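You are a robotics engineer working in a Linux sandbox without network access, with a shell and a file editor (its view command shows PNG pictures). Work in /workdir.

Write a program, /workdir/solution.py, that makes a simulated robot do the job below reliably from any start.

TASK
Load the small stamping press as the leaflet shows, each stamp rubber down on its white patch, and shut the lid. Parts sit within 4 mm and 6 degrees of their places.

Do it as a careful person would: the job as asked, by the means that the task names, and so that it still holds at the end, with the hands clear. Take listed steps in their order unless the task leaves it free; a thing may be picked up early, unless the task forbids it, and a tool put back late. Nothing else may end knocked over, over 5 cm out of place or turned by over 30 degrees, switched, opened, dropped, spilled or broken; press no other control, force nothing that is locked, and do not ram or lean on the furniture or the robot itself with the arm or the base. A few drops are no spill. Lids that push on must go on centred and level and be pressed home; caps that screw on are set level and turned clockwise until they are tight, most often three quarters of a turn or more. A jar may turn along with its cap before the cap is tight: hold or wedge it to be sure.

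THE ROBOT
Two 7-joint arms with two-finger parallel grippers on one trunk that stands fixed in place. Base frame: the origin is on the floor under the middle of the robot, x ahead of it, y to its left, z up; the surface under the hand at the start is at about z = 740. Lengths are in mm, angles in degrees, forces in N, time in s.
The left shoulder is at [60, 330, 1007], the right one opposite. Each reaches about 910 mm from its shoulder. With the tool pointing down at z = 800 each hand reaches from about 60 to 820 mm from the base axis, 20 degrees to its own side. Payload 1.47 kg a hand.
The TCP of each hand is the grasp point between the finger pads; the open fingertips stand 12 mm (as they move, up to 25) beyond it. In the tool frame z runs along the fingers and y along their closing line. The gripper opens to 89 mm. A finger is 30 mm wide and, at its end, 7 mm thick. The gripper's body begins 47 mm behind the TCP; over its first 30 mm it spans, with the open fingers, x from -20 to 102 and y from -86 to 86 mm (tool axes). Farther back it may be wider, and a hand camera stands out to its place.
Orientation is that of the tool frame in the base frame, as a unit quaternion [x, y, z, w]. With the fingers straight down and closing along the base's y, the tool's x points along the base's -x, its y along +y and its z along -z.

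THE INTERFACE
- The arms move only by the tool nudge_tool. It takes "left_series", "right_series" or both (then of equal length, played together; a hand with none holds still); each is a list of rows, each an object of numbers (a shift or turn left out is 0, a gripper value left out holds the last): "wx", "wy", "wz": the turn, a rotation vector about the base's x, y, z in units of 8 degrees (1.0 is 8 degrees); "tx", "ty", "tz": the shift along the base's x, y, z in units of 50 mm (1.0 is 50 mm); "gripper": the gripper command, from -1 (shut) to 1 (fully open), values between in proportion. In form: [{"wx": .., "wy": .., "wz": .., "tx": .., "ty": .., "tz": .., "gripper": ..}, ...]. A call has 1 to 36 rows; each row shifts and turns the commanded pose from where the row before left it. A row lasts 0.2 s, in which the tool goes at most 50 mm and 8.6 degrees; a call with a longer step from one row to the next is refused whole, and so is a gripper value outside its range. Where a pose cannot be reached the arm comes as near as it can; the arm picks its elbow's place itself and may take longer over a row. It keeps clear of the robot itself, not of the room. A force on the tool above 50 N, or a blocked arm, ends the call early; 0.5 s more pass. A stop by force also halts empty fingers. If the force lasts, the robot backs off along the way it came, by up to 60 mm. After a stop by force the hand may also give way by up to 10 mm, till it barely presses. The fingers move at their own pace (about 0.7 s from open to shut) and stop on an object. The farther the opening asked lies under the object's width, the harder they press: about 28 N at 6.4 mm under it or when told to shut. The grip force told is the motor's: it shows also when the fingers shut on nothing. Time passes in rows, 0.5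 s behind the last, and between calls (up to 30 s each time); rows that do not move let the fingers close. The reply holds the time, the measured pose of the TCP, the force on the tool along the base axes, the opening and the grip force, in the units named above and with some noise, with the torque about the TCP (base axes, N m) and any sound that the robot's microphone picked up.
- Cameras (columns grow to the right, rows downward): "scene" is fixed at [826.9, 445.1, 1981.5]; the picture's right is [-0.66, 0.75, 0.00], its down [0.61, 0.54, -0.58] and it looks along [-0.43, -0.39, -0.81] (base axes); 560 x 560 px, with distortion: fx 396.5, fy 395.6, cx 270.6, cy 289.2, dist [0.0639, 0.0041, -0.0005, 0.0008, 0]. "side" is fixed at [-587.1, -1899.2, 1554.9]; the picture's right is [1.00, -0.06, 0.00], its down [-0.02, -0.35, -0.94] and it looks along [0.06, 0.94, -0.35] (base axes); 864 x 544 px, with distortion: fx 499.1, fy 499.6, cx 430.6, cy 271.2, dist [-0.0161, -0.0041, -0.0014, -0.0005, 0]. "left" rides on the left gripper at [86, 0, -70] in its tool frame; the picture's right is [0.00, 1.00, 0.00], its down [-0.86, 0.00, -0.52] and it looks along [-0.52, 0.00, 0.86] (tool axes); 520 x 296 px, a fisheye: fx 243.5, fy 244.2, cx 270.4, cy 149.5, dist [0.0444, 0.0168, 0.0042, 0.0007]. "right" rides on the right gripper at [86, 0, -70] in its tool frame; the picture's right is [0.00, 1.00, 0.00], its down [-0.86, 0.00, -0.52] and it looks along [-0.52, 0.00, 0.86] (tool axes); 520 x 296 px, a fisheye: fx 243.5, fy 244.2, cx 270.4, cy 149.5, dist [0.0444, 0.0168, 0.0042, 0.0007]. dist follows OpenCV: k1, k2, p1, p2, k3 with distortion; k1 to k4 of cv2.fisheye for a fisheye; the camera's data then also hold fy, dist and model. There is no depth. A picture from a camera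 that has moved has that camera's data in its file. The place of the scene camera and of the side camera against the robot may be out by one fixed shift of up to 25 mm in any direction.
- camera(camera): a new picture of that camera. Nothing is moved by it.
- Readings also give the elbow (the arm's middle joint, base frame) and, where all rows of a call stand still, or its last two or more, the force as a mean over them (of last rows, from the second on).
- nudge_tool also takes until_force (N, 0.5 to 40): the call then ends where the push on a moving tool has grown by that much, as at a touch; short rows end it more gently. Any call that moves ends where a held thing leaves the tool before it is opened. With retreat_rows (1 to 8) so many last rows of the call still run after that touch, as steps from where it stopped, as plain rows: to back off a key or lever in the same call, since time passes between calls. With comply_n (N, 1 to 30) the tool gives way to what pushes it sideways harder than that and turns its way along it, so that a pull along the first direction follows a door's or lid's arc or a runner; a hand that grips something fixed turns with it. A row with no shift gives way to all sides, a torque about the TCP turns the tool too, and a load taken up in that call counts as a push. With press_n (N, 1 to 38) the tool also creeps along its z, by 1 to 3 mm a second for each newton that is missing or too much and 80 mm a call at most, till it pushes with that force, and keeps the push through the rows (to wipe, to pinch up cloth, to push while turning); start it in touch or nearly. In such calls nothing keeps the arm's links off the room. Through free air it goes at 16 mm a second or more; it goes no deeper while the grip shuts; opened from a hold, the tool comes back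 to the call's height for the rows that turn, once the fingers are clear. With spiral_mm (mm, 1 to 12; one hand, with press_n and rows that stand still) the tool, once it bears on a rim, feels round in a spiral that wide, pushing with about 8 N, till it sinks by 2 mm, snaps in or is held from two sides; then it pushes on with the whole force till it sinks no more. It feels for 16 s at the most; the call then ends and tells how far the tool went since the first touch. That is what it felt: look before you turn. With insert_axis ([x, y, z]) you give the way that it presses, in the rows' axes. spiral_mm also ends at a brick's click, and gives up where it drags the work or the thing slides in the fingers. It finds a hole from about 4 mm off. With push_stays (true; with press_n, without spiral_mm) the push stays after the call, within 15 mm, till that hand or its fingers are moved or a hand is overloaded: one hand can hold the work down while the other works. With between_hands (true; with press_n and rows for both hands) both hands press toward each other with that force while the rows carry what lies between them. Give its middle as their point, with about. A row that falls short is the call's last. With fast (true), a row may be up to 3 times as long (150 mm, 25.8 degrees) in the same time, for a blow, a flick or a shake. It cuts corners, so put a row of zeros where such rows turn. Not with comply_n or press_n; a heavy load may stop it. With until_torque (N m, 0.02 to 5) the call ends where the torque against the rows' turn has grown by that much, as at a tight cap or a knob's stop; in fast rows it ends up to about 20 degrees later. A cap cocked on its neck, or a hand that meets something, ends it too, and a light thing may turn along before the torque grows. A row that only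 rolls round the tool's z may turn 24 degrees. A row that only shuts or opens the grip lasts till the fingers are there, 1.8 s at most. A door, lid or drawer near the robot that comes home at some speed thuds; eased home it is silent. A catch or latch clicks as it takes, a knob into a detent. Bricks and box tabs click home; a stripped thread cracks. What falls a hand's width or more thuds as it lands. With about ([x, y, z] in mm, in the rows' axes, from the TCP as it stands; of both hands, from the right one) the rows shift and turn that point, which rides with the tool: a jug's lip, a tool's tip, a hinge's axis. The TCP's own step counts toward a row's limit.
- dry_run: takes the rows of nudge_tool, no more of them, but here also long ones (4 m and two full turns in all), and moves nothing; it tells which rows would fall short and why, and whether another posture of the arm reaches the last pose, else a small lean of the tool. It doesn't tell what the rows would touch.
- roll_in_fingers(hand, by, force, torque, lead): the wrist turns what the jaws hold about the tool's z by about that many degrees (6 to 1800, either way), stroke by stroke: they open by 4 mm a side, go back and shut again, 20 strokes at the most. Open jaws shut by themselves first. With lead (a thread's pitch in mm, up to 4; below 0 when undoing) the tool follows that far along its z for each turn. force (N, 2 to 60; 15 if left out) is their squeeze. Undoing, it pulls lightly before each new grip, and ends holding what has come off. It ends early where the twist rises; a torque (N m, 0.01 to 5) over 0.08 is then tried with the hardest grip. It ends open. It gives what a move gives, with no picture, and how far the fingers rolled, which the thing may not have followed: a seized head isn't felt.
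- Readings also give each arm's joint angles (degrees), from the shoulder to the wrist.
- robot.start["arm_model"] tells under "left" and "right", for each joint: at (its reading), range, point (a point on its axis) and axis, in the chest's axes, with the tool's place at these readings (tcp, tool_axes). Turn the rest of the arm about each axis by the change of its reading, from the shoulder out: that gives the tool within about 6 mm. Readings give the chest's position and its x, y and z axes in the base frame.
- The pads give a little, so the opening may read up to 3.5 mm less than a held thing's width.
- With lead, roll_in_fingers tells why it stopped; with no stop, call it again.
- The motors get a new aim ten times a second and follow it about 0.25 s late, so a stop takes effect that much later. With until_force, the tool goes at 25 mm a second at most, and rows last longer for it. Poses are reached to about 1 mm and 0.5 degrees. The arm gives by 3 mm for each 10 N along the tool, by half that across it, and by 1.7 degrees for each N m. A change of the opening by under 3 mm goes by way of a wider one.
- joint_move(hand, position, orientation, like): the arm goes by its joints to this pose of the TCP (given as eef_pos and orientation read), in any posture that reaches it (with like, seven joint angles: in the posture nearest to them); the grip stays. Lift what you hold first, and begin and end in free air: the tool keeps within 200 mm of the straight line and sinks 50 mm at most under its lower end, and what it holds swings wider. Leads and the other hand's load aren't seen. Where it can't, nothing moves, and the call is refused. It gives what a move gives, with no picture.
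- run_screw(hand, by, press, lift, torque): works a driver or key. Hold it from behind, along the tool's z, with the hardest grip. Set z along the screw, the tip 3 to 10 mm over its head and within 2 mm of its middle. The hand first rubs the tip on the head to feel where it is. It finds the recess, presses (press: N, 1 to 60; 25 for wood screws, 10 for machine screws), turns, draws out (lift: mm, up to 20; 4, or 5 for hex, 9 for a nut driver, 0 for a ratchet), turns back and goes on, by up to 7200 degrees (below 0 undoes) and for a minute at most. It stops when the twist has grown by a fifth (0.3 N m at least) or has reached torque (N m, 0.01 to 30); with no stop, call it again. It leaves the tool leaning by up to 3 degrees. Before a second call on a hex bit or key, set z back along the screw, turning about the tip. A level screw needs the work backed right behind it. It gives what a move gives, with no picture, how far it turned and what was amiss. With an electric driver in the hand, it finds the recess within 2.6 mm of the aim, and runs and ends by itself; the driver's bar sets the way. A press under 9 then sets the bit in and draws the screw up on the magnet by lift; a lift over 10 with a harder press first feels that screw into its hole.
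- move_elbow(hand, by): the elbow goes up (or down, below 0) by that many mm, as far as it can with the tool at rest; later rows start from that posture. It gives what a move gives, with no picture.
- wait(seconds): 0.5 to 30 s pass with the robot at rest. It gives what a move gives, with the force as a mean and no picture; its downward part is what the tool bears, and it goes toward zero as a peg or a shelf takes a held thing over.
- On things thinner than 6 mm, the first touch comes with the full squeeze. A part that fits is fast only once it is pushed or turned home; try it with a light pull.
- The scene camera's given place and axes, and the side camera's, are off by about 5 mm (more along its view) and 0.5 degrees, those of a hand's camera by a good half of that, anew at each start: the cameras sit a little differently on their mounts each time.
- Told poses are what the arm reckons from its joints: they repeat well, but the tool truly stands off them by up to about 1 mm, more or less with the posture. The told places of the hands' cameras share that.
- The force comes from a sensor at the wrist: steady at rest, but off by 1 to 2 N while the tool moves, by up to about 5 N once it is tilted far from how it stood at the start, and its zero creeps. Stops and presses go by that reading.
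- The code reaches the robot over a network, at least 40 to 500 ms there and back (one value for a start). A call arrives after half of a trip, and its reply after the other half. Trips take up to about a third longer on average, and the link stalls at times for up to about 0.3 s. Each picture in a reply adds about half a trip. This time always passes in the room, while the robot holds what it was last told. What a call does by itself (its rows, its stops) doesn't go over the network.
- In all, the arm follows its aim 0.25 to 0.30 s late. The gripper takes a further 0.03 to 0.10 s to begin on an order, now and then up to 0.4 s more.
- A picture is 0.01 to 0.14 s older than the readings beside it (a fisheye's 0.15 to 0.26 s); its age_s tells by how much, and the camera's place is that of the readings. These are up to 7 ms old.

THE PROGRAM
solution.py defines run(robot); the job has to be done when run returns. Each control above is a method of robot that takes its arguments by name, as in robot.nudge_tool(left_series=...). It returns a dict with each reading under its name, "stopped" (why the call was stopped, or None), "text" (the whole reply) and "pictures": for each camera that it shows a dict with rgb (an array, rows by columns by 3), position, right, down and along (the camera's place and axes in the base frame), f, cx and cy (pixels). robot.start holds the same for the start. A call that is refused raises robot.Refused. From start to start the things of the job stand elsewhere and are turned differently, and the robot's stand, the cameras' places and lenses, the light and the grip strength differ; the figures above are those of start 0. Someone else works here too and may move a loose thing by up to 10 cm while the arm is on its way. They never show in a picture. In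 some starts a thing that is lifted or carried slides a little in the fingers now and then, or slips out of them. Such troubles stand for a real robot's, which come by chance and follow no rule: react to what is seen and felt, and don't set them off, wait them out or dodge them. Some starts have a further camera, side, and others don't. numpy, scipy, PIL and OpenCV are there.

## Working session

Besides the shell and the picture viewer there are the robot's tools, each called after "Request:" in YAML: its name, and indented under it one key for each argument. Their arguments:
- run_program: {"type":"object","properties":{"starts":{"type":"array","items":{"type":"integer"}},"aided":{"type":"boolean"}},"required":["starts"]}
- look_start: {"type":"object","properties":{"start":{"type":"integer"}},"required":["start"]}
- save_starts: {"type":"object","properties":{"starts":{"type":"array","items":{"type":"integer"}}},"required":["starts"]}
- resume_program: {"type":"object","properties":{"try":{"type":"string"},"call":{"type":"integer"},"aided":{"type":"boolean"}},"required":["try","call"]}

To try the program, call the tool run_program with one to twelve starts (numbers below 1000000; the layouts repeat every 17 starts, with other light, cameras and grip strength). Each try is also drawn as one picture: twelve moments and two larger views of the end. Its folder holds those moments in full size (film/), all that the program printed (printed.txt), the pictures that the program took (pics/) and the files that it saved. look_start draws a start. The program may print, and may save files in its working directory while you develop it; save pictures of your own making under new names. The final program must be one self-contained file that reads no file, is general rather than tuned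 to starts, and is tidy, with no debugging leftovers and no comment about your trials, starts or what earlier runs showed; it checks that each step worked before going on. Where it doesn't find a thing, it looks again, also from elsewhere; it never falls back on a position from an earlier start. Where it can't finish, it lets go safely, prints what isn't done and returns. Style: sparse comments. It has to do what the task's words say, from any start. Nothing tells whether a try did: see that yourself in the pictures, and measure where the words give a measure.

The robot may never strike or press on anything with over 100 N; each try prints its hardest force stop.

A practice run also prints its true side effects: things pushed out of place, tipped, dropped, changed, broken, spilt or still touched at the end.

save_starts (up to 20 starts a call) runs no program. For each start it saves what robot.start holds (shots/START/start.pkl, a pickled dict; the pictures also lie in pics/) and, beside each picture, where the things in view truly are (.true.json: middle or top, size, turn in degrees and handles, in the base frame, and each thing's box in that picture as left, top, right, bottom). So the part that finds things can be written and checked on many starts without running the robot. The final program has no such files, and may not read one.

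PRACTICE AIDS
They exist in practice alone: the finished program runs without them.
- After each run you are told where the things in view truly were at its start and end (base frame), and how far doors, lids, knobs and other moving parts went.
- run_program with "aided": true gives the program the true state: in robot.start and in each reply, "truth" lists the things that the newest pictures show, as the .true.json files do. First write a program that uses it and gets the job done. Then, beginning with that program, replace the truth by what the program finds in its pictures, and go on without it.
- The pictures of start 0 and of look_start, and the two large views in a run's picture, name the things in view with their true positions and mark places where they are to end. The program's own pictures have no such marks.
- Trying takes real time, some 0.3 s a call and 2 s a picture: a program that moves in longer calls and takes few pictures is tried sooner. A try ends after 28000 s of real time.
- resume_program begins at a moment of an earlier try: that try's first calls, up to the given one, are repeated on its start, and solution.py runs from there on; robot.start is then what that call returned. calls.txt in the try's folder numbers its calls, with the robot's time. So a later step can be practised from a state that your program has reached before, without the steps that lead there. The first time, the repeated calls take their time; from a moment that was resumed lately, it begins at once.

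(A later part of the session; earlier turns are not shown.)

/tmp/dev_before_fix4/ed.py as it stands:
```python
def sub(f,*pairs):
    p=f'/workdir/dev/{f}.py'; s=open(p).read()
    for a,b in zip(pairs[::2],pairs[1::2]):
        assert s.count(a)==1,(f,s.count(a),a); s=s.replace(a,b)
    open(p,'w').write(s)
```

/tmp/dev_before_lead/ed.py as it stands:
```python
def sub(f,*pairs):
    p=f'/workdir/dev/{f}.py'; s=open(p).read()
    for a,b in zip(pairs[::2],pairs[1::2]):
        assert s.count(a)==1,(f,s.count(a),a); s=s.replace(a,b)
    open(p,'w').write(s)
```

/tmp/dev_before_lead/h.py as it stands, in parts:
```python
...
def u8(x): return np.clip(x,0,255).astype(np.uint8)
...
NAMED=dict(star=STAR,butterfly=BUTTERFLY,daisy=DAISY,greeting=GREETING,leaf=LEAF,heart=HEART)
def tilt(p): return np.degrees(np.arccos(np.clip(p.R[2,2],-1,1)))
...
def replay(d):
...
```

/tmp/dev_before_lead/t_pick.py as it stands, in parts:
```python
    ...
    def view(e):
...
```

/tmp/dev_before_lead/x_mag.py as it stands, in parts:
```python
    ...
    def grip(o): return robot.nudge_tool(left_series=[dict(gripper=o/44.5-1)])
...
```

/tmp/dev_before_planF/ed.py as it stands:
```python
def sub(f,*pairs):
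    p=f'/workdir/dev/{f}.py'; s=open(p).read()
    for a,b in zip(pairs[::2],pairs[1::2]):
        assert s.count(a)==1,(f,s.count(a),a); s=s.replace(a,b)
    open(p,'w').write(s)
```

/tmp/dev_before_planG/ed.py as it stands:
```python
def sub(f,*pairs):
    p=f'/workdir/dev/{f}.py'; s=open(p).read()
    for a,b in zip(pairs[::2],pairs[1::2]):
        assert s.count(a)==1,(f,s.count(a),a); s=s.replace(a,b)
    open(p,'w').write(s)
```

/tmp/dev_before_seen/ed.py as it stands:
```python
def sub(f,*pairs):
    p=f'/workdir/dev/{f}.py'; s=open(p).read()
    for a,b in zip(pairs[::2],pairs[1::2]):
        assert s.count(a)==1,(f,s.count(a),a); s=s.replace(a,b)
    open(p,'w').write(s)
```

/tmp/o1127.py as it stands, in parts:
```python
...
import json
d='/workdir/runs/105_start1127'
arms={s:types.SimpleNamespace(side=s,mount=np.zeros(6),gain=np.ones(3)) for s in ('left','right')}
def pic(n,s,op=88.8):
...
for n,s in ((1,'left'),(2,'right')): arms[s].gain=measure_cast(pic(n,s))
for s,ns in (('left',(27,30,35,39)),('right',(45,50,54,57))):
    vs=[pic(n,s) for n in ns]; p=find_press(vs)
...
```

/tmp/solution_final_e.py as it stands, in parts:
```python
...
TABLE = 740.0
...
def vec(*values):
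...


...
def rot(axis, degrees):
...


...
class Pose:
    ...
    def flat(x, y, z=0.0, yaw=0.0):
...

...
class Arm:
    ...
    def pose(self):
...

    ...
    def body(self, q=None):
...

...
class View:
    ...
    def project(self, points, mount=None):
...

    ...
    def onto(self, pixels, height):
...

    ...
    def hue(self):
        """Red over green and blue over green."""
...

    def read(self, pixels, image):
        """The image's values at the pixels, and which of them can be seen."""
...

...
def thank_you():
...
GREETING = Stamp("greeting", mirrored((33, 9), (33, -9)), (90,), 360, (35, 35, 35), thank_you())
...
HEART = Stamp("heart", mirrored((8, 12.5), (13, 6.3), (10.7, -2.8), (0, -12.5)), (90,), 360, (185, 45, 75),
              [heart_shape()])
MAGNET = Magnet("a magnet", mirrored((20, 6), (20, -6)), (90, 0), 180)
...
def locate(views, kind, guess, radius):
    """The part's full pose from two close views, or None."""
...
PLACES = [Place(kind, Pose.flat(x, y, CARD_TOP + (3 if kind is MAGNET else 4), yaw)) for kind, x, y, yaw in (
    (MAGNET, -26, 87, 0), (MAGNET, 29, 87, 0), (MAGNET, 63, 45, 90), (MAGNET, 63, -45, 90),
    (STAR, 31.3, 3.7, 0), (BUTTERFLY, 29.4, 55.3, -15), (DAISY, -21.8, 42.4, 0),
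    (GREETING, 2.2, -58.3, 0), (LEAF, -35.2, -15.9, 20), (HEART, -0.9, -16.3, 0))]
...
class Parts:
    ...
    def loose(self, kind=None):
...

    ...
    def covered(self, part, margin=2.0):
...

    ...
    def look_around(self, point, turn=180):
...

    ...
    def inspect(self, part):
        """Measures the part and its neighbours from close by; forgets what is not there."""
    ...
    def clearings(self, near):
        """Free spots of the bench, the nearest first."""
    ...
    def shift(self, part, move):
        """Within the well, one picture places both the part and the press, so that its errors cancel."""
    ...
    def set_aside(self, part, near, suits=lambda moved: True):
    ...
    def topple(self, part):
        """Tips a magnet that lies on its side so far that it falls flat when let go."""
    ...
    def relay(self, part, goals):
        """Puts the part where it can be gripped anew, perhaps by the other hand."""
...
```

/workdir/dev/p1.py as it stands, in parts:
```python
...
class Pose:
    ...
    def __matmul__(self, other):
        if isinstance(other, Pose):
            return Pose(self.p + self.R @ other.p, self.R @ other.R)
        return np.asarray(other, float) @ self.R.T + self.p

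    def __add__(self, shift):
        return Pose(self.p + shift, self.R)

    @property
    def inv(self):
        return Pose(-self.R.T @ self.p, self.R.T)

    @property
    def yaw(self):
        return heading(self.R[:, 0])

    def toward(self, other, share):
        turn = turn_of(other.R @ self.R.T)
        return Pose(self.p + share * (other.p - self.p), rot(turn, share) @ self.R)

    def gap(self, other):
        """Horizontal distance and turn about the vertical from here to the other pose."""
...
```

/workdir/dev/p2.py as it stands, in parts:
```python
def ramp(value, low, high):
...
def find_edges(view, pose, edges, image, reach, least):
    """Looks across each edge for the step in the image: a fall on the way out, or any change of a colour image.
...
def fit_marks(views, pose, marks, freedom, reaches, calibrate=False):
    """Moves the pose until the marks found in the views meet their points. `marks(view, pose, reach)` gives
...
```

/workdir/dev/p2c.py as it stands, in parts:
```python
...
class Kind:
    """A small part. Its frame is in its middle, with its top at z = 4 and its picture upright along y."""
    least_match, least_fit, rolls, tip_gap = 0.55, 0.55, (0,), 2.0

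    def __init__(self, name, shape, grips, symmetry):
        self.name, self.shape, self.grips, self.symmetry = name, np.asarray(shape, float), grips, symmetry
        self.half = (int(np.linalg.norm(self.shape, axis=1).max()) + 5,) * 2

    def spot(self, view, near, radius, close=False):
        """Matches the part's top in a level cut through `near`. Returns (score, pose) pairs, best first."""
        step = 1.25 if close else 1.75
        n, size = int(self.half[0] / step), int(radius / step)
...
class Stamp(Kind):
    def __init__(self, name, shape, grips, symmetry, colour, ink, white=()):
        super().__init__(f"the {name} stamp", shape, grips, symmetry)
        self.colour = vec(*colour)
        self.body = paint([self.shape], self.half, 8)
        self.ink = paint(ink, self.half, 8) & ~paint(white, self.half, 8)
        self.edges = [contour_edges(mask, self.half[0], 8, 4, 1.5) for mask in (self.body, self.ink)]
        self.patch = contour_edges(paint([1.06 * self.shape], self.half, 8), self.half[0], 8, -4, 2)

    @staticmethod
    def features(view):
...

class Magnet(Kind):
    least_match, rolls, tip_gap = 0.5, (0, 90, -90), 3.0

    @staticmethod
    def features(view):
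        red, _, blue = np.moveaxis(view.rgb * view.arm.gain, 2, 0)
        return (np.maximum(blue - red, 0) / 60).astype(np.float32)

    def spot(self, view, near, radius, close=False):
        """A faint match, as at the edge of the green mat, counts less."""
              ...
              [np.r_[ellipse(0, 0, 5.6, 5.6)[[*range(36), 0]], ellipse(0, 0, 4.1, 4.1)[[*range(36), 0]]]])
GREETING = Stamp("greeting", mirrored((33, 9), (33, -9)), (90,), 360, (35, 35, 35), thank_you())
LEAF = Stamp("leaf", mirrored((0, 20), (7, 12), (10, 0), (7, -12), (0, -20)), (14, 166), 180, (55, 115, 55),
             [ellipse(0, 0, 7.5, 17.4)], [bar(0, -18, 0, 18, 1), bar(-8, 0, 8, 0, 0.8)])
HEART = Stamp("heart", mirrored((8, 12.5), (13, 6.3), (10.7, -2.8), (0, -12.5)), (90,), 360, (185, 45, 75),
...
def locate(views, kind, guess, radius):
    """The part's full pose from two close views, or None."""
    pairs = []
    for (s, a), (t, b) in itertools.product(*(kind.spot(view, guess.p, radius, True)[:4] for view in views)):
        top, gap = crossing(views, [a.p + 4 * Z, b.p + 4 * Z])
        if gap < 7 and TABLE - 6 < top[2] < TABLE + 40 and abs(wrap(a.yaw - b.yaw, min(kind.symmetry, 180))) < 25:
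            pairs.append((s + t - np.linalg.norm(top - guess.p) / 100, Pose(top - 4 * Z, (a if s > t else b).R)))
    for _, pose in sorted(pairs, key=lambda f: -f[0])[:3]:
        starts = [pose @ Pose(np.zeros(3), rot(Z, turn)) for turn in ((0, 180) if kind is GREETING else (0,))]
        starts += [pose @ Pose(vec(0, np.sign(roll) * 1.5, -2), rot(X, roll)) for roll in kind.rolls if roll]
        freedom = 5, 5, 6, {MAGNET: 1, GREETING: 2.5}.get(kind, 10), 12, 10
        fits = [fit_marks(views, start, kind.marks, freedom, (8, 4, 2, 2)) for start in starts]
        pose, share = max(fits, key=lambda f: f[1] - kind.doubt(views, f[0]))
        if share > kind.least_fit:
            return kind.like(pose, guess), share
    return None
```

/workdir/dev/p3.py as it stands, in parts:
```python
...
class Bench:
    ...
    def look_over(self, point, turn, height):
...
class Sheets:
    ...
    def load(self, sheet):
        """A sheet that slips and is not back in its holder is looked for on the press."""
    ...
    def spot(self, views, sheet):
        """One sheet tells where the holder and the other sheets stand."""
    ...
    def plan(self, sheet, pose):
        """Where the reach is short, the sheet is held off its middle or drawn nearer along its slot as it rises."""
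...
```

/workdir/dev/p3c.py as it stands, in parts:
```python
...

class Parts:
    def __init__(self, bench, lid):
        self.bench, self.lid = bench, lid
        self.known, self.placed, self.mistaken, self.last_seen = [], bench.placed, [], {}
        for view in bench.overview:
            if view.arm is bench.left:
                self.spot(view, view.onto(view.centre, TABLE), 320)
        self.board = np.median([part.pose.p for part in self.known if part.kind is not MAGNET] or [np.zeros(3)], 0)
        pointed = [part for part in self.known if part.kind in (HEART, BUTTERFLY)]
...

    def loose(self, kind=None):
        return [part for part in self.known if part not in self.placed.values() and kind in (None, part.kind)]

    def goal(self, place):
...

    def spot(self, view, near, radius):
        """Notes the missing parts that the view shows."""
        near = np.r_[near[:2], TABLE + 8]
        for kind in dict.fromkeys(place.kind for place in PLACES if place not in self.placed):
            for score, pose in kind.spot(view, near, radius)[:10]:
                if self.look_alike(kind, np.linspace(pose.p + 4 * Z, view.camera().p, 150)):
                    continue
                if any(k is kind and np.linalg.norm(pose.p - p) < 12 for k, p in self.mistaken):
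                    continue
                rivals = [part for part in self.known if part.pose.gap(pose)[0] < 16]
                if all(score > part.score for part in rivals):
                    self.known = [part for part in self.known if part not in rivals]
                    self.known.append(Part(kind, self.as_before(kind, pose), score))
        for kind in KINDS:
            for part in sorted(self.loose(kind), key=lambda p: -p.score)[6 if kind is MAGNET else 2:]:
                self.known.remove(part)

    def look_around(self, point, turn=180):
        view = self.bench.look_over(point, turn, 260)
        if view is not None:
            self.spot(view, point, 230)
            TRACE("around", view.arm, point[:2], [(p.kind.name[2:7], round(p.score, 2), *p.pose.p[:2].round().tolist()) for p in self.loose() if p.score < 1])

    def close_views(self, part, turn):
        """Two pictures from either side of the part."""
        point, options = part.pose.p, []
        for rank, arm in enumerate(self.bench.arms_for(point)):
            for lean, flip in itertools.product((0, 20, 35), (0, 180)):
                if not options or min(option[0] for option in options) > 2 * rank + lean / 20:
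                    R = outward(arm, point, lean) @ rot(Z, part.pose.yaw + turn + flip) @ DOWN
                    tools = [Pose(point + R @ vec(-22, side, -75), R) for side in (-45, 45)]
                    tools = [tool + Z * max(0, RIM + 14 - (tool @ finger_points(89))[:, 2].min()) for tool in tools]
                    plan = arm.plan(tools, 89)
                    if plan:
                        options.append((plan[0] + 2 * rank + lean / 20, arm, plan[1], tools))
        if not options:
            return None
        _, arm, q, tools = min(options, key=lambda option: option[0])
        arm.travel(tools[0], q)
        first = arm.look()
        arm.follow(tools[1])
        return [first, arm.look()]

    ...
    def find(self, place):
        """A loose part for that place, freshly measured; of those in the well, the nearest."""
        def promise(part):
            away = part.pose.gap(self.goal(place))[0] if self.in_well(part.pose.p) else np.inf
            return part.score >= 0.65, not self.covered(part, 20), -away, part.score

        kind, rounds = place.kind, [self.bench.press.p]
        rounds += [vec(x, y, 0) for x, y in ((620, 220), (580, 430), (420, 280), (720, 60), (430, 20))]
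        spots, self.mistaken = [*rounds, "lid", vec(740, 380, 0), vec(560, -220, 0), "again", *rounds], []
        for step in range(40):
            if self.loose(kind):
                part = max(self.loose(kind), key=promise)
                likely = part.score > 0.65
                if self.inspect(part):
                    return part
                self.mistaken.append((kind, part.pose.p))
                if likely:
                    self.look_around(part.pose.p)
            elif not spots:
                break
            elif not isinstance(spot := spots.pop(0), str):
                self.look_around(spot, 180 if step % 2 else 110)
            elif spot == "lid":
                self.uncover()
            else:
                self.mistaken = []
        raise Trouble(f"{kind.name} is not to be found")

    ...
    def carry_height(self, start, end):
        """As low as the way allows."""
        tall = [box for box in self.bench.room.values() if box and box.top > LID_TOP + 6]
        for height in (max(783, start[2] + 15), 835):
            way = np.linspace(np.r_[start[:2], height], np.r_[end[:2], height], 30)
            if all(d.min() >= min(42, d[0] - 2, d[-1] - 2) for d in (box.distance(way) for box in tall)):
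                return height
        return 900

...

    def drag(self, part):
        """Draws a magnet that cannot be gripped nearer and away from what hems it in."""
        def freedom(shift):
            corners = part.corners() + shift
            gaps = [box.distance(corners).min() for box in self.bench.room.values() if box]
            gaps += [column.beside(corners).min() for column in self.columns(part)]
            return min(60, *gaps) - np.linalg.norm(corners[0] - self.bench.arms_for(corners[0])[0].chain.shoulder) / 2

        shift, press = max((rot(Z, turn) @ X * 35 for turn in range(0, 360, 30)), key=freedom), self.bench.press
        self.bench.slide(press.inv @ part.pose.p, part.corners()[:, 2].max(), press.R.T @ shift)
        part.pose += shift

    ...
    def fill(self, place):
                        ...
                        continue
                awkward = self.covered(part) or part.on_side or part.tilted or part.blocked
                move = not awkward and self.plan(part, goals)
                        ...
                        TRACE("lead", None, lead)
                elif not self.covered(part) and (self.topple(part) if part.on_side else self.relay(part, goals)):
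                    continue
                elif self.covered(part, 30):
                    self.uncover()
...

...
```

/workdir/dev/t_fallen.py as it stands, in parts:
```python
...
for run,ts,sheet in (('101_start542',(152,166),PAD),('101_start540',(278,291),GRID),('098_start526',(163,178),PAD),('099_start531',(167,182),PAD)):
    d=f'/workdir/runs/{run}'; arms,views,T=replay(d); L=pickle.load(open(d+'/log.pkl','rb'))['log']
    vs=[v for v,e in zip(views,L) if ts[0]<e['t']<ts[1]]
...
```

```bash
cd /workdir && sed -n '/^def tip_reach/,/^class Chain/p;/^def hand_spheres/,/^def /p' dev/p1.py | head -70; sed -n '/^class View/,$p' dev/p1.py | sed -n '20,200p'; cat dev/p2a.py | head -120; cat dev/x_drop.py; ls runs/070_start255 | head
```

```text
def tip_reach(opening):
    """How far the fingertips stand beyond the TCP."""
    return float(np.sqrt(55.0 ** 2 - (opening / 2 - 8.5) ** 2) - 29.5)


def hand_spheres(opening):
def hand_spheres(opening):
    knuckle = [(0, s * (44 + 0.38 * opening), -42 - 0.25 * opening, 10) for s in (-1, 1)]
    knuckle = [(0, s * (44 + 0.38 * opening), -42 - 0.25 * opening, 10) for s in (-1, 1)]
    return np.array(knuckle + [(0, -25, -72, 30), (0, 25, -72, 30), (0, -14, -120, 38), (0, 14, -120, 38),
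    return np.array(knuckle + [(0, -25, -72, 30), (0, 25, -72, 30), (0, -14, -120, 38), (0, 14, -120, 38),
                               (-42, 0, -100, 24), (0, 0, -175, 46), (0, 0, -235, 50), (88, 0, -82, 22)], float)
                               (-42, 0, -100, 24), (0, 0, -175, 46), (0, 0, -235, 50), (88, 0, -82, 22)], float)




def finger_spheres(opening):
def finger_spheres(opening):
    return np.array([(x, s * (opening / 2 + 5), z, 9) for x in (-8, 8) for s in (-1, 1)
                     for z in (-12, tip_reach(opening) - 8)], float)


def rows_between(a, b, count):
    step = np.r_[(b.p - a.p) / 50, turn_of(b.R @ a.R.T) / 8] / count
    return [dict(zip(("tx", "ty", "tz", "wx", "wy", "wz"), step.tolist()))] * count


def emptied(reply):
    """Whether the call was stopped because something left the fingers, which may be told a call late."""
    return "left the tool" in (reply["stopped"] or "")


class Chain:
        t = np.minimum(np.arctan2(r, q[..., 2]), 1.5)
        return q[..., :2] * (t * np.polyval(np.r_[self.dist[::-1], 1], t * t) / r)[..., None] * self.focal + self.centre

    def ray(self, pixels):
        flat = (np.asarray(pixels, float) - self.centre) / self.focal
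        t = r = np.linalg.norm(flat, axis=-1, keepdims=True) + 1e-9
        for _ in range(8):
            t = r / np.polyval(np.r_[self.dist[::-1], 1], t * t)
        return np.concatenate([flat / r * np.sin(t), np.cos(t)], -1) @ self.camera().R.T

    def onto(self, pixels, height):
        rays, eye = self.ray(pixels), self.camera().p
        return eye + rays * (height - eye[2]) / np.minimum(rays[..., 2:], -1e-3)

    @cached_property
    def clear(self):
        """1 where the picture is not hidden by the hand's own fingers."""
        mask = np.ones(self.rgb.shape[:2], np.uint8)
        inner, tip = self.opening / 2 - 0.5, tip_reach(self.opening) + 1
        for sign in (-1, 1):
            for width, near, far in ((9, tip - 14, tip), (16, tip - 44, tip - 11), (22, tip - 75, tip - 44)):
                grid = np.mgrid[-16:16:3j, inner:inner + width:3j, near:far:4j].reshape(3, -1).T * (1, sign, 1)
                cv2.fillConvexPoly(mask, cv2.convexHull(np.int32(self.project(self.tool @ grid))), 0)
        return cv2.erode(mask, np.ones((3, 3)), borderValue=0).astype(np.float32)

    @cached_property
    def logs(self):
        """Logarithms of the colours, without the camera's cast."""
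        return np.log(cv2.GaussianBlur(self.rgb, (0, 0), 0.6) * self.arm.gain + 12).astype(np.float32)

    @cached_property
    def hue(self):
        """Red over green and blue over green."""
        return self.logs[..., ::2] - self.logs[..., 1:2]

    def read(self, pixels, image):
        """The image's values at the pixels, and which of them can be seen."""
        shape, n = pixels.shape[:-1], pixels.size // 2
        at = np.pad(pixels.reshape(-1, 2), ((0, 1024 - n % 1024), (0, 0))).reshape(-1, 1024, 2).astype(np.float32)
        values, clear = (cv2.remap(layer, at, None, cv2.INTER_LINEAR).reshape(-1, *layer.shape[2:])[:n]
                         for layer in (image, self.clear))
        return values.reshape(shape + image.shape[2:]), clear.reshape(shape) > 0.99

    def sample(self, points, image):
        return self.read(self.project(points), image)

# practice only: lets each sheet go at a random share of its carry
_travel=Arm.travel; RNG=[None]; NOW=[None]; DONE=set()
def travel(self,goal,q,load=()):
    if not len(load) or NOW[0] in DONE or NOW[0] not in (CARD,): return _travel(self,goal,q,load)
    DONE.add(NOW[0]); way=[self.q]; jm=self._joint_move
    self._joint_move=lambda g,qq: way.append(qq)
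    self.other.park(); _travel(self,goal,q,load); del self._joint_move
    if SHARE[0]>0.7:
        _travel(self,goal,q,load); r=RNG[0]; self.follow(Pose(goal.p+r.uniform(-25,25,3)*(1,1,0)+Z*r.uniform(0,40),rot(Z,r.uniform(-12,12))@goal.R)); way=way[:1]
    L=np.cumsum([0]+[np.abs(b-a).max()+15 for a,b in zip(way,way[1:])]); s=RNG[0].uniform(*SHARE)
    for i in range(1,len(way)):
        f=min(1,(s*L[-1]-L[i-1])/(L[i]-L[i-1])); qq=way[i-1]+f*(way[i]-way[i-1]); jm(self.chain.forward(qq)[0],qq)
        if f<1: break
    self.grip(9); self._call('wait',seconds=1.0); self.grip(0); say('DROP',NOW[0].name,round(s,2),B[0].press.inv@self.pose.p)
Arm.travel=travel
def true_sheet(b,sheet,T=None):
    n={PAD:'foam',GRID:'grid',CARD:'lilac'}[sheet]; t=[t for t in T or b.left.state['truth'] if n in t['name'] and 'size' in t]
    if not t: return None
    t=t[0]; p=b.press.inv@Pose.flat(*t['centre'],t['yaw']); return f"{p.p} y{wrap(p.yaw):.0f} t{t['tilt']}"
_ff=find_fallen
def find_fallen(views,sheet,press):
    say('   true',true_sheet(B[0],sheet)); return _ff(views,sheet,press)
SHARE=(0.8,1.05)
_see=Sheets.see
def see(self,sheet):
    if sheet in DONE:
        n={PAD:'foam',GRID:'grid',CARD:'lilac'}[sheet]; t=[t for t in self.arm.robot.camera(camera='scene')['truth'] if n in t['name'] and 'size' in t]
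        if not t or abs(t[0]['tilt']-90)>3: return None
    return _see(self,sheet)
Sheets.see=see
def _run(robot):
    b=Bench(robot); TRACE('start',b); b.survey(); s=Sheets(b); RNG[0]=np.random.default_rng(int(abs(b.left.chain.at).sum()*10+b.press.p[0]*100))
    for sheet in (PAD,GRID,CARD):
        NOW[0]=sheet
        try: s.load(sheet); say('OK',sheet.name)
        except (Trouble,robot.Refused) as e:
            say('TROUBLE',e); b.right.let_go(); break
calls.txt
film
film.png
log.pkl
pics
printed.txt
solution.py
trace.txt
```

```bash
cd /workdir && cat > /tmp/z.py <<'E'
exec(open('/tmp/o1127.py').read().split("for s,ns in")[0].replace('105_start1127','111_start1143'))
ims=[]
c=vec(466,205,748)
for n in (542,549,555,562):
    v=pic(n,'left'); u=v.project(c).astype(int); s=40
    crop=lambda im: cv2.resize(im[max(0,u[1]-s):u[1]+s,u[0]-s:u[0]+s],(320,320),interpolation=cv2.INTER_CUBIC)
    ims.append(np.vstack([crop(u8(v.rgb)),crop(u8(np.dstack([v.hue[...,0]*200]*3)))]))
    print(n,v.hue[u[1],u[0]-30:u[0]+30:3,0].round(2), v.hue[u[1],u[0],1])
cv2.imwrite('/tmp/a.png',np.hstack(ims)[...,::-1])
E
python3 /tmp/z.py; sed -n '/^def find_edges/,/^def nudged/p;/^def outline/,/^def /p' dev/p2.py; grep -n "^def red\|^def ramp\|^def grey" -A5 dev/p*.py | cut -d- -f3-
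```

```text
542 [0.14 0.13 0.11 0.29 0.43 0.43 0.48 0.53 0.57 0.57 0.56 0.56 0.58 0.55 0.55 0.48 0.39 0.21 0.17 0.16] -0.25605154
549 [0.15 0.18 0.16 0.17 0.36 0.48 0.52 0.57 0.59 0.59 0.59 0.61 0.59 0.57 0.53 0.32 0.18 0.19 0.18 0.18] -0.2749715
555 [0.17 0.16 0.17 0.16 0.28 0.47 0.49 0.53 0.55 0.57 0.56 0.57 0.57 0.59 0.56 0.55 0.56 0.52 0.52 0.33] -0.28175116
562 [0.18 0.19 0.18 0.18 0.19 0.19 0.19 0.4  0.55 0.58 0.61 0.61 0.59 0.57 0.51 0.25 0.16 0.18 0.17 0.17] -0.28205633
def outline(half, eye, spacing, middle=(0, 0, 0), without=None):
    """Edges around those faces of a box that the eye sees, less the face whose normal is `without`."""
    half, eye = np.asarray(half, float), eye - middle
    faces = [s * axis for axis in (X, Y, Z) for s in (-1, 1)]
    shown = [eye @ f > np.abs(f) @ half and not np.array_equal(f, without) for f in faces]
    edges = [np.zeros((0, 3, 3))]
    for (f, f_shown), (g, g_shown) in itertools.permutations(zip(faces, shown), 2):
        if f_shown and not g_shown and f @ g == 0:
            centre, run = middle + (f + g) * half, np.cross(f, g) * half
            edges.append(line(centre - run, centre + run, g, spacing))
    return np.concatenate(edges)


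def find_edges(view, pose, edges, image, reach, least):
def find_edges(view, pose, edges, image, reach, least):
    """Looks across each edge for the step in the image: a fall on the way out, or any change of a colour image.
    Returns the edge points that have one, the pixels found and the picture's normals there."""
    at = view.project(pose @ edges[:, 0])
    along, out = (view.project(pose @ (edges[:, 0] + 0.5 * edges[:, i])) - at for i in (1, 2))
    along /= np.linalg.norm(along, axis=1, keepdims=True) + 1e-9
    normal = along[:, ::-1] * (1, -1)
    normal *= np.where((normal * out).sum(1) < 0, -1, 1)[:, None]
    offsets = np.arange(-reach - 1.5, reach + 1.6, 0.5)
    pixels = (at[:, None, None] + offsets[:, None, None] * normal[:, None, None]
              + np.arange(-1.5, 2)[:, None] * along[:, None, None])
    values, seen = view.read(pixels, image)
    profile = values.mean(2)
    step = profile[:, :-4] - profile[:, 4:]
    step, offsets = np.linalg.norm(step, axis=2) if step.ndim == 3 else step, offsets[2:-2]
    peak = (step[:, 1:-1] >= step[:, :-2]) & (step[:, 1:-1] > step[:, 2:])
    liking = np.where(peak, step[:, 1:-1], 0) * np.exp(-0.7 * (offsets[1:-1] / reach) ** 2)
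    rows, k = np.arange(len(at)), liking.argmax(1) + 1
    before, top, after = (step[rows, k + i] for i in (-1, 0, 1))
    offset = offsets[k] + 0.25 * (before - after) / np.minimum(before - 2 * top + after, -1e-6)
    visible = seen.all((1, 2))
    good = visible & (top > least) & (liking.max(1) > 0)
    return edges[good, 0], (at + offset[:, None] * normal)[good], normal[good], visible.sum()


def fit_marks(views, pose, marks, freedom, reaches, calibrate=False):
    """Moves the pose until the marks found in the views meet their points. `marks(view, pose, reach)` gives
    results as of find_edges. Returns the pose and the share of the visible marks that agree with it."""
    arm, start, change = views[0].arm, pose, np.zeros(6)
    spread = np.r_[np.maximum(freedom, 1e-3), [2, 2, 3.5, 0.3, 0.3, 0.3] if calibrate else []]
    for reach in reaches:
        found = [(view, *result) for view in views for result in marks(view, pose, reach)]

        def misses(x):
            moved, mount = nudged(start, x), x[6:] if calibrate else None
            return np.concatenate([((view.project(moved @ points, mount) - pixels) * normals).sum(1)
                                   for view, points, pixels, normals, _ in found])

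        def residuals(scaled):
            miss = misses(scaled * spread) / max(0.5, reach / 4)
            return np.r_[np.sign(miss) * np.sqrt(np.log1p(miss ** 2)), scaled]

        x = np.r_[change, arm.mount if calibrate else []]
        x = least_squares(residuals, x / spread, max_nfev=12).x * spread
        change, pose = x[:6], nudged(start, x)
        if calibrate:
            arm.mount = x[6:]
    return pose, (np.abs(misses(x)) < 1.2).sum() / max(12, sum(f[-1] for f in found))


# ---------------------------------------------------------------- finding the press

FRAME, WELL, RIM, FLOOR = vec(91, 115), vec(75, 99), 758.0, 744.0
DOT = vec(-83, -107, RIM)


def spot_dot(view, pose, reach):
    patch = pose @ plane(DOT, (7 + reach, 7 + reach), 0.5, RIM)
    weight, seen = view.sample(patch, red(view))
    if not seen.all() or not 25 < weight.sum() / 4 < 160:
        return np.zeros((0, 3)), np.zeros((0, 2)), np.zeros((0, 2)), 0
    middle = view.project((patch * weight[..., None]).sum((0, 1)) / weight.sum())
    return np.tile(DOT, (12, 1)), np.tile(middle, (12, 1)), np.tile(np.eye(2), (6, 1)), 12


def press_marks(view, pose, reach):
    eye = pose.inv @ view.camera().p
    outer = outline((*FRAME, 8.5), eye, 8, Z * (RIM - 8.5))
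    outer = outer[outer[:, 0, 0] < FRAME[0] - 1]
    if reach > 4:
        return [find_edges(view, pose, outer, grey(view), reach, 0.3), spot_dot(view, pose, reach)]
    inner, well = [np.zeros((0, 3, 3))], np.r_[WELL, 0]
    for side in (X, -X, Y, -Y):
        if (side * well - eye) @ side > 0.25 * (eye[2] - RIM):
            middle, run = side * well + Z * RIM, np.cross(Z, side) * well
            inner.append(line(middle - run, middle + run, -side, 8))
    return [find_edges(view, pose, outer, view.rgb, reach, 14), spot_dot(view, pose, reach),
            find_edges(view, pose, np.concatenate(inner), view.rgb.mean(2), reach, 6)]


def find_press(views):
    """Tries a dark frame in every direction around each red dot."""
    rim, around = (np.concatenate([line((*a, RIM), (*b, RIM), Z, 12)[:, 0] for a, b in zip(c, np.roll(c, 1, 0))])
                   for c in ((FRAME + margin) * [(1, 1), (1, -1), (-1, -1), (-1, 1)] for margin in (-7, 14)))
    turns = np.array([rot(Z, yaw) for yaw in range(0, 360, 2)])
    greys, best = [grey(view) * (view.logs.mean(2) < np.percentile(view.logs, 70)) for view in views], (0.5, None)
    for view in views:
        for blob in blobs(red(view) * view.clear > 0.3):
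            dot = view.onto(blob.mean(0)[::-1], RIM)
            if not 3 <= len(blob) < 400 or not 150 < dot[0] < 1000 or abs(dot[1]) > 700:
                continue
            shares = []
            for ring in (rim, around):
                points = dot + (ring - DOT) @ turns.transpose(0, 2, 1)
                values, seen = np.array([v.sample(points, g) for v, g in zip(views, greys)]).swapaxes(0, 1)
                shares.append((values * seen).sum((0, 2)) / np.maximum(seen.sum((0, 2)), 0.7 * len(ring)))
            score = shares[0] - shares[1]
            if score.max() > best[0]:
                R = turns[score.argmax()]
                best = score.max(), Pose(dot - R @ DOT, R)
    return best[1]


# ---------------------------------------------------------------- finding the sheets in their holder

SLOT = 746.0


@dataclass(frozen=True)
class Sheet:
    """Its frame lies as the press's will: z is the face that ends up, and x points up while it stands in the holder."""
    name: str
    half: tuple
    slot: float
    rest: float
    face: callable
    back: callable


def black(view):
    return ramp(view.logs.mean(2) - np.percentile(view.logs, 70), -0.7, -1.0)


def lit_grey(view):
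    return grey(view) * (1 - black(view))


PAD = Sheet("the foam pad", (74, 98, 2), -40, FLOOR, black, black)
GRID = Sheet("the grid sheet", (74, 98, 1), 0, FLOOR + 4, lit_grey, black)
CARD = Sheet("the card", (57, 81, 0.5), 40, FLOOR + 5.5, lilac, grey)


def agreed_steps(maps, yaw, gain=1):
    """Steps from row to row that all level maps show when they are turned by the yaw."""
    steps, seen, turn = [], [], cv2.getRotationMatrix2D((len(maps[0]) // 2,) * 2, yaw, 1)
    for image in (cv2.warpAffine(m, turn, m.shape[:2]) for m in maps):
        change = np.linalg.norm(cv2.Sobel(cv2.blur(image[..., :3], (5, 1)), -1, 0, 1), axis=2)
        steps.append(cv2.dilate(np.tanh(gain * change), np.ones((3, 1))))
        seen.append(cv2.erode(image[..., 3], np.ones((5, 5))) > 0.99)
    return np.where(np.sum(seen, 0) >= 2, np.where(seen, steps, 1).min(0), 0.5).astype(np.float32)


def upper_edges(views, near, height, length):
    """Straight edges of that length that the views agree on at that height, as poses with z across the edge."""
    step, half, found = 2.0, 150, []
    maps = [np.dstack(view.sample(plane(near, (half * step,) * 2, step, height), view.logs)).astype(np.float32)
            for view in views]
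    for yaw in range(-51, 52, 3):
        kernel = np.r_[np.full(12, -0.5 / 24), np.full(int(length / step), step / length), np.full(12, -0.5 / 24)]
        score = cv2.GaussianBlur(cv2.filter2D(agreed_steps(maps, yaw), -1, kernel[None]), (0, 0), 1)
        for row, column in np.argwhere((score > 0.35) & (score == cv2.dilate(score, np.ones((11, 41))))):
            R = rot(Z, yaw)
            middle = np.r_[near[:2], height] + R @ vec(column - half, row - half, 0) * step
            found.append((score[row, column], Pose(middle, R @ np.c_[Z, X, Y])))
    return sorted(found, key=lambda f: -f[0])[:60]


def find_sheet(views, sheet, near):
    """Needs views of both its sides."""
    half = np.array(sheet.half, float)
    strip = plane((half[0] - 18, 0), (8, half[1] - 10), 4, 0)
    looks = [(view, sheet.face(view), sheet.back(view)) for view in views]

    def likeness(pose):
        shares = {1: [0], -1: [0]}
        for view, face, back in looks:
            sight = unit(view.camera().p - pose @ (X * half[0])) @ pose.R[:, 2]
            values, seen = view.sample(pose @ strip, face if sight > 0 else back)
            if abs(sight) > 0.12 and seen.mean() > 0.4:
                shares[np.sign(sight)].append(values[seen].mean())
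        return min(1.0, 2.5 * max(shares[1]), 2.5 * max(shares[-1])) * (max(shares[1]) + max(shares[-1]) + 2) / 4

    def marks(view, pose, reach):
        edges = outline(half, pose.inv @ view.camera().p, 5)
        return [find_edges(view, pose, edges[edges[:, 0, 0] > half[0] - 55], view.rgb, reach, 10)]

    poses = [(score, edge @ Pose(-X * half[0], rot(X, flip)))
             for score, edge in upper_edges(views, near, SLOT + 2 * half[0], 2 * half[1]) for flip in (0, 180)]
    score, pose = max(((score * likeness(pose), pose) for score, pose in poses), key=lambda f: f[0], default=(0, None))
    if score < 0.3:
        return None
    pose, share = fit_marks(views, pose, marks, (1, 10, 10, 4, 0.5, 0.5), (8, 4, 2, 2))
    return pose if share > 0.55 else None


def find_fallen(views, sheet, press):
    """A sheet that lies on the press over the well's middle, in the press's frame."""
    def marks(view, pose, reach):
        return [find_edges(view, pose, edges, view.rgb, reach, 6)]

    step, half, found = 2.0, 130, []
    edges = outline((*sheet.half[:2], 0), 100 * Z, 5, sheet.half[2] * Z)
    points = press @ plane((0, 0), (half * step,) * 2, step, RIM)
    maps = [np.dstack(view.sample(points, view.logs)).astype(np.float32) for view in views]
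    for yaw in range(-48, 49, 3):
        score = 0
        for axis in (0, 1):
            kernel = np.zeros([int(2 * sheet.half[i] / step) + 1 for i in (1 - axis, axis)], np.float32)
            kernel[[0, -1]] = 0.25 / kernel.shape[1]
            agreed = cv2.filter2D(agreed_steps(maps, yaw + 90 * axis, 3), -1, kernel)
            score = score + np.rot90(agreed, -axis)
        for row, column in np.argwhere((score > 0.35) & (score == cv2.dilate(score, np.ones((11, 11))))):
            middle = vec(column - half, row - half, 0) * step
            if (np.abs(middle) < sheet.half).all():
                found.append((score[row, column], press @ Pose.flat(0, 0, RIM, yaw) @ Pose.flat(*middle)))
    fits = [fit_marks(views, pose, marks, (10, 10, 6, 5, 5, 4), (8, 4, 2, 2))
            for _, pose in sorted(found, key=lambda f: -f[0])[:8]]
    pose, share = max(fits, key=lambda fit: fit[1], default=(None, 0))
    return press.inv @ pose if share > 0.5 else None
dev/p2.py:3:def ramp(value, low, high):
    return np.clip((value - low) / (high - low), 0, 1).astype(np.float32)


def wooden(view):
    return (np.abs(view.hue - (0.18, -0.29)) < (0.1, 0.14)).all(-1).astype(np.float32)

dev/p2.py:11:def grey(view):
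    return ramp(np.linalg.norm(view.hue - (0.01, -0.04), axis=-1), 0.2, 0.12)


def teal(view):
    return ramp(view.hue[..., 1] - 0.35 * view.hue[..., 0], 0.03, 0.2) * ramp(view.hue[..., 0], -0.1, -0.3)

dev/p2.py:19:def red(view):
    return ramp(view.hue[..., 0], 0.3, 0.6) * ramp(view.hue[..., 1], -0.4, -0.25)


def lilac(view):
    return ramp(view.hue.min(-1), 0.0, 0.1)
```

View /tmp/a.png

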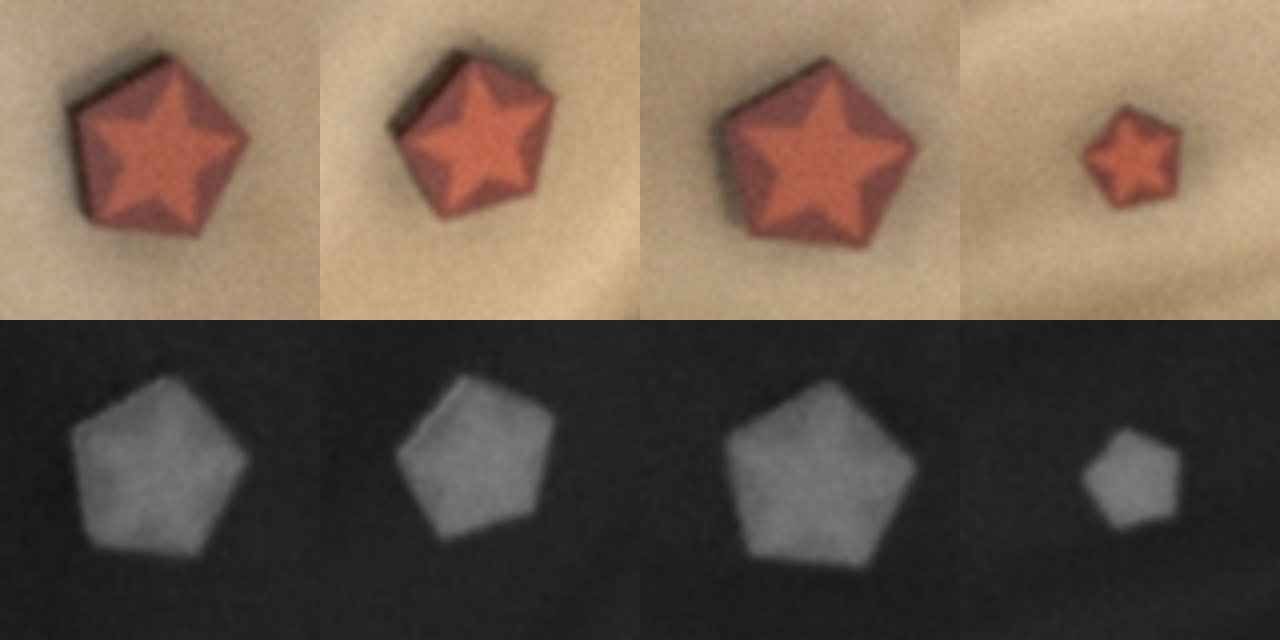

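```bash
cd /workdir && cat > /tmp/ed3.py <<'E'
exec(open('dev/ed.py').read())
sub('p2c','''class Magnet(Kind):''','''class Rubber(Kind):
    """A stamp that lies rubber up."""
    least_match = 0.7

    def __init__(self, stamp):
        super().__init__(stamp.name, stamp.shape, stamp.grips, stamp.symmetry)
        self.stamp = stamp

    @staticmethod
    def features(view):
        return ramp(view.hue[..., 0], 0.22, 0.5)

    @cache
    def templates(self, close):
        weight = cv2.dilate(self.stamp.body, cv2.getStructuringElement(cv2.MORPH_ELLIPSE, (65, 65)))
        return weight.astype(np.float32), cv2.GaussianBlur(self.stamp.body.astype(np.float32), (0, 0), 8)

    def marks(self, view, pose, reach):
        return [find_edges(view, pose, self.stamp.edges[0], self.features(view), reach, 0.1)]


class Magnet(Kind):''')
sub('p2c','''0, 1.06 * self.shape''','') if 0 else None
sub('p2c','''self.half[0], 8, -4, 2)
''','''self.half[0], 8, -4, 2)
        self.rubber = Rubber(self)
''')
E
python3 /tmp/ed3.py; cat > /tmp/z.py <<'E'
exec(open('/tmp/o1127.py').read().split("for s,ns in")[0].replace('105_start1127','111_start1143'))
c=vec(466,205,744)
for n in (562,609,509,565):
    v=pic(n,'left'); near=v.onto(v.centre,TABLE+8)
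    for k,K in NAMED.items(): print(n,k,[(round(s,2),p.p[:2].round(),p.yaw) for s,p in K.rubber.spot(v,near,230)[:3]])
for n in (542,549,555):
    vs=[pic(n+(i*4 if n==542 else i*3),'left',0) for i in (0,1)]
    for k,K in NAMED.items():
        f=locate(vs,K.rubber,Pose.flat(*c),30); print(n,k,f and (f[0].p,round(f[0].yaw),round(tilt(f[0])),round(f[1],2)))
d='/workdir/runs/070_start255'; arms,views,T=replay(d); L=pickle.load(open(d+'/log.pkl','rb'))['log']
h=[t for t in L[-1]['truth']+T if 'heart' in t['name'] and t['tilt']==0][0]; c=vec(*h['centre']); print(h['centre'],h['yaw'])
last=None
for v in views:
    if any('heart' in t['name'] and t['tilt']==0 for t in v.truth):
        print(round(v.t),v.tag,[(round(s,2),p.p[:2].round(),p.yaw) for s,p in HEART.rubber.spot(v,np.r_[c[:2],748],230)[:3]])
        if v.tag=='close_views' and last is not None and last.tag=='close_views':
            f=locate([last,v],HEART.rubber,Pose.flat(*c),30); print('     ',f and (f[0].p,round(f[0].yaw),round(tilt(f[0])),round(f[1],2))); v=None
        last=v
E
python3 /tmp/z.py
```

```text
562 star [(0.92, array([467., 202.]), 45.0)]
562 butterfly [(0.74, array([465., 202.]), 119.99999999999999)]
562 daisy []
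562 greeting []
562 leaf []
562 heart [(0.89, array([467., 203.]), 157.5)]
609 star []
609 butterfly []
609 daisy []
609 greeting []
609 leaf []
609 heart []
509 star [(0.78, array([744., 259.]), 22.500000000000004)]
509 butterfly []
509 daisy []
509 greeting []
509 leaf []
509 heart [(0.71, array([678., 219.]), -82.50000000000001)]
565 star []
565 butterfly []
565 daisy []
565 greeting []
565 leaf []
565 heart []
542 star (array([466.85, 205.26, 739.72]), -26, 6, np.float64(1.0))
542 butterfly None
542 daisy None
542 greeting None
542 leaf None
542 heart None
549 star (array([465.64, 207.66, 739.78]), -27, 4, np.float64(1.0))
549 butterfly None
549 daisy None
549 greeting None
549 leaf None
549 heart None
555 star (array([465.42, 202.53, 739.77]), -27, 5, np.float64(1.0))
555 butterfly None
555 daisy None
555 greeting None
555 leaf None
555 heart None
[606.0, 211.0, 752.0] -112.0
929 close_views [(0.94, array([606., 213.]), -112.49999999999999)]
932 close_views [(0.87, array([606., 214.]), -112.49999999999999)]
      (array([606.11, 211.31, 751.38]), -114, 8, np.float64(1.0))
937 close_views []
940 close_views []
      None
945 close_views []
948 close_views [(0.87, array([608., 214.]), -112.49999999999999)]
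      None
954 look_over [(0.97, array([606., 213.]), -112.49999999999999)]
959 look_over [(0.91, array([608., 213.]), -112.49999999999999)]
965 look_over [(0.96, array([606., 211.]), -112.49999999999999)]
972 look_over [(0.93, array([604., 209.]), -112.49999999999999)]
978 look_over [(0.94, array([610., 208.]), 7.499999999999999)]
984 look_over [(0.91, array([604., 213.]), -105.0)]
990 look_over [(0.89, array([608., 213.]), -112.49999999999999)]
996 look_over [(0.91, array([608., 214.]), -112.49999999999999)]
1001 look_over []
1011 take []
1035 look_over []
1040 look_over []
1047 close_views []
1050 close_views []
      None
1059 close_views []
1062 close_views [(0.74, array([615., 209.]), 135.0)]
      None
1097 look_over []
1104 look_over [(0.92, array([602., 209.]), -105.0)]
1110 look_over []
1116 look_over [(0.91, array([610., 211.]), 14.999999999999998)]
1122 look_over [(0.96, array([606., 213.]), -120.00000000000001)]
1128 look_over [(0.93, array([604., 208.]), -105.0)]
1134 look_over [(0.95, array([608., 211.]), -112.49999999999999)]
1140 look_over [(0.91, array([608., 214.]), 135.0)]
1146 look_over [(0.9, array([610., 213.]), -105.0)]
1151 close_views [(0.82, array([608., 214.]), -112.49999999999999)]
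1154 close_views []
      None
1158 close_views []
1162 close_views []
      None
1168 close_views []
1171 close_views []
      None
```

```bash
cd /workdir && cat > /tmp/ed4.py <<'E'
exec(open('dev/ed.py').read())
sub('p2c','''    least_match, least_fit, rolls, tip_gap = 0.55, 0.55, (0,), 2.0
''','''    least_match, least_fit, rolls, tilts, tip_gap = 0.55, 0.55, (0,), (10, 12), 2.0
''')
sub('p2c','''max()) + 5,) * 2
''','''max()) + 5,) * 2
        self.sides = [self]
''')
sub('p2c','''        self.rubber = Rubber(self)
''','''        self.sides.append(Rubber(self))
''')
sub('p2c','''    least_match = 0.7
''','''    least_match, tilts = 0.78, (1, 1)
''')
sub('p2c','''        return ramp(view.hue[..., 0], 0.22, 0.5)
''','''        return ramp(view.hue[..., 0], 0.22, 0.5)

    def spot(self, view, near, radius, close=False):
        """A plain red shape tells less than a picture does."""
        return [(0.8 * score, pose) for score, pose in super().spot(view, near, radius, close)]
''')
sub('p2c','''    least_match, rolls, tip_gap = 0.5, (0, 90, -90), 3.0''','''    least_match, rolls, tilts, tip_gap = 0.5, (0, 90, -90), (1, 12), 3.0''')
sub('p2c','''(35, 35, 35), thank_you())
''','''(35, 35, 35), thank_you())
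GREETING.tilts = 2.5, 12
''')
sub('p2c','''        freedom = 5, 5, 6, {MAGNET: 1, GREETING: 2.5}.get(kind, 10), 12, 10
        fits = [fit_marks(views, start, kind.marks, freedom, (8, 4, 2, 2)) for start in starts]''','''        fits = [fit_marks(views, start, kind.marks, (5, 5, 6, *kind.tilts, 10), (8, 4, 2, 2)) for start in starts]''')
sub('p2e','''    @property
    def on_lid(self):''','''    @property
    def upturned(self):
        return isinstance(self.kind, Rubber)

    @property
    def on_lid(self):''')
sub('p3c','''    def loose(self, kind=None):
        return [part for part in self.known if part not in self.placed.values() and kind in (None, part.kind)]
''','''    def loose(self, *kinds):
        return [part for part in self.known if part not in self.placed.values() and (part.kind in kinds or not kinds)]
''')
sub('p3c','''    def spot(self, view, near, radius):
        """Notes the missing parts that the view shows."""
        near = np.r_[near[:2], TABLE + 8]
        for kind in dict.fromkeys(place.kind for place in PLACES if place not in self.placed):
''','''    def spot(self, view, near, radius, also=()):
        """Notes the missing parts that the view shows."""
        near = np.r_[near[:2], TABLE + 8]
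        for kind in dict.fromkeys([*(place.kind for place in PLACES if place not in self.placed), *also]):
''')
sub('p3c','''    def look_around(self, point, turn=180):
        view = self.bench.look_over(point, turn, 260)
        if view is not None:
            self.spot(view, point, 230)
''','''    def look_around(self, point, turn=180, also=()):
        view = self.bench.look_over(point, turn, 260)
        if view is not None:
            self.spot(view, point, 230, also)
''')
sub('p3c','''            if self.loose(kind):
                part = max(self.loose(kind), key=promise)
                likely = part.score > 0.65
                if self.inspect(part):
                    return part
                self.mistaken.append((kind, part.pose.p))
                if likely:
                    self.look_around(part.pose.p)
''','''            if self.loose(*kind.sides):
                part = max(self.loose(*kind.sides), key=promise)
                likely = part.score > 0.65
                if self.inspect(part):
                    return part
                self.mistaken.append((part.kind, part.pose.p))
                if likely:
                    self.look_around(part.pose.p, also=kind.sides)
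''')
sub('p3c','''self.look_around(spot, 180 if step % 2 else 110)''','''self.look_around(spot, 180 if step % 2 else 110, kind.sides)''')
sub('p3c','''(max(783, start[2] + 15), 835)''','''(max(783, start[2] + 15, end[2] + 15), 835)''')
sub('p3c','''    def drag(self, part):''','''    def turning(self, part):
        """A move that takes a stamp with the hand leaning one way and lets it go leaning the other way, or None."""
        for spot in itertools.islice(self.clearings(part.pose.p), 3):
            for closing in np.add.outer(part.kind.grips, (0, 180)).flat:
                past_upright = rot(Y, FLIP[1]) @ rot(Z, 90 - closing)
                goals = [Pose(spot + Z * FLIP[2], rot(Z, yaw) @ past_upright) for yaw in range(0, 360, 45)]
                if move := self.plan(part, goals, [part.grip(closing, FLIP[0])]):
                    return move
        return None

    def turn_over(self, part):
        """A stamp that lies rubber up is brought into the open first, as the leaning hand needs room."""
        in_the_open = np.linalg.norm(part.pose.p - self.board) > 220 and not part.blocked
        if not (move := in_the_open and self.turning(part)):
            return self.set_aside(part, vec(480, 250, 0))
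        self.shift(part, move)
        part.kind, part.pose = part.kind.stamp, Pose.flat(*part.pose.p[:2], TABLE + 4, part.pose.yaw)
        return True

    def drag(self, part):''')
sub('p3c','''awkward = self.covered(part) or part.on_side or part.tilted or part.blocked''','''awkward = self.covered(part) or part.on_side or part.upturned or part.tilted or part.blocked''')
sub('p3c','''                elif not self.covered(part) and (self.topple(part) if part.on_side else self.relay(part, goals)):
''','''                elif not self.covered(part) and (self.topple(part) if part.on_side else
                                                 self.turn_over(part) if part.upturned else self.relay(part, goals)):
''')
sub('p3c','''class Parts:''','''FLIP = [60, -120, 66]


class Parts:''')
E
python3 /tmp/ed4.py; cat dev/x_mag.py | head -40; grep -n "^KINDS\|^PLACES" -A4 dev/p2*.py | cut -c1-150
```

```text
import numpy as np
def state(robot):
    T={}
    r=robot.camera(camera='scene')
    for t in r.get('truth') or []: 'size' in t and T.setdefault((t['name'],tuple(t['centre'])),t)
    T=[t for t in T.values() if any(n in t['name'] for n in ('stamping press','grid','lilac','teal m')) and abs(t['centre'][1]+30)<130 and t['centre'][0]<660]
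    M=[t for t in T if 'teal' in t['name']]
    mine=min(M,key=lambda t:np.linalg.norm(np.array(t['centre'][:2])-robot.start['left_eef_pos'][:2]))
    return np.array([t['centre'][:2] for t in sorted(T,key=lambda t:(t['name'],t['centre'][1])) if t is not mine]),mine
def run(robot):
    r=robot.start; z=r['left_eef_pos'][2]; put=z-6
    def go(to,speed,**k):
        nonlocal z
        n=int(abs(to-z)/(0.2*speed))+1
        r=robot.nudge_tool(left_series=[dict(tz=(to-z)/50/n)]*n,**k); z=r['left_eef_pos'][2] if r['stopped'] else to; return r
    def grip(o): return robot.nudge_tool(left_series=[dict(gripper=o/44.5-1)])
    d=lambda p,q: int(np.abs(p-q).sum()) if p.shape==q.shape else -1
    go(put+14,20); a,m=state(robot)
    for rep in range(4):
        for h in (8,6,10,5,12,7,4):
            go(put+h,15); r=robot.wait(seconds=0.5); b,m0=state(robot); grip(17); robot.wait(seconds=1); c,m=state(robot)
            go(put+1.2,10); grip(0); e,_=state(robot); go(put+14,20); f,_=state(robot)
            print(f"h{h} f{r['left_ft_force'][2]} z{m0['centre'][2]:.0f} t{m0['tilt']}>{m['tilt']} mv{np.array(m['centre'][:2])-m0['centre'][:2]} y{m['yaw']-m0['yaw']:.0f} near{d(a,b)} drop{d(b,c)} grip{d(c,e)} lift{d(e,f)}")
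            a=f
dev/p2e.py:17:PLACES = [Place(kind, Pose.flat(x, y, CARD_TOP + (3 if kind is MAGNET else 4), yaw)) for kind, x, y, yaw in (
dev/p2e.py-18-    (MAGNET, -26, 87, 0), (MAGNET, 29, 87, 0), (MAGNET, 63, 45, 90), (MAGNET, 63, -45, 90),
dev/p2e.py-19-    (STAR, 31.3, 3.7, 0), (BUTTERFLY, 29.4, 55.3, -15), (DAISY, -21.8, 42.4, 0),
dev/p2e.py-20-    (GREETING, 2.2, -58.3, 0), (LEAF, -35.2, -15.9, 20), (HEART, -0.9, -16.3, 0))]
dev/p2e.py:21:KINDS = list(dict.fromkeys(place.kind for place in PLACES))
dev/p2e.py-22-
dev/p2e.py-23-
dev/p2e.py-24-class Column:
dev/p2e.py-25-    """The room in and under a convex body."""
```

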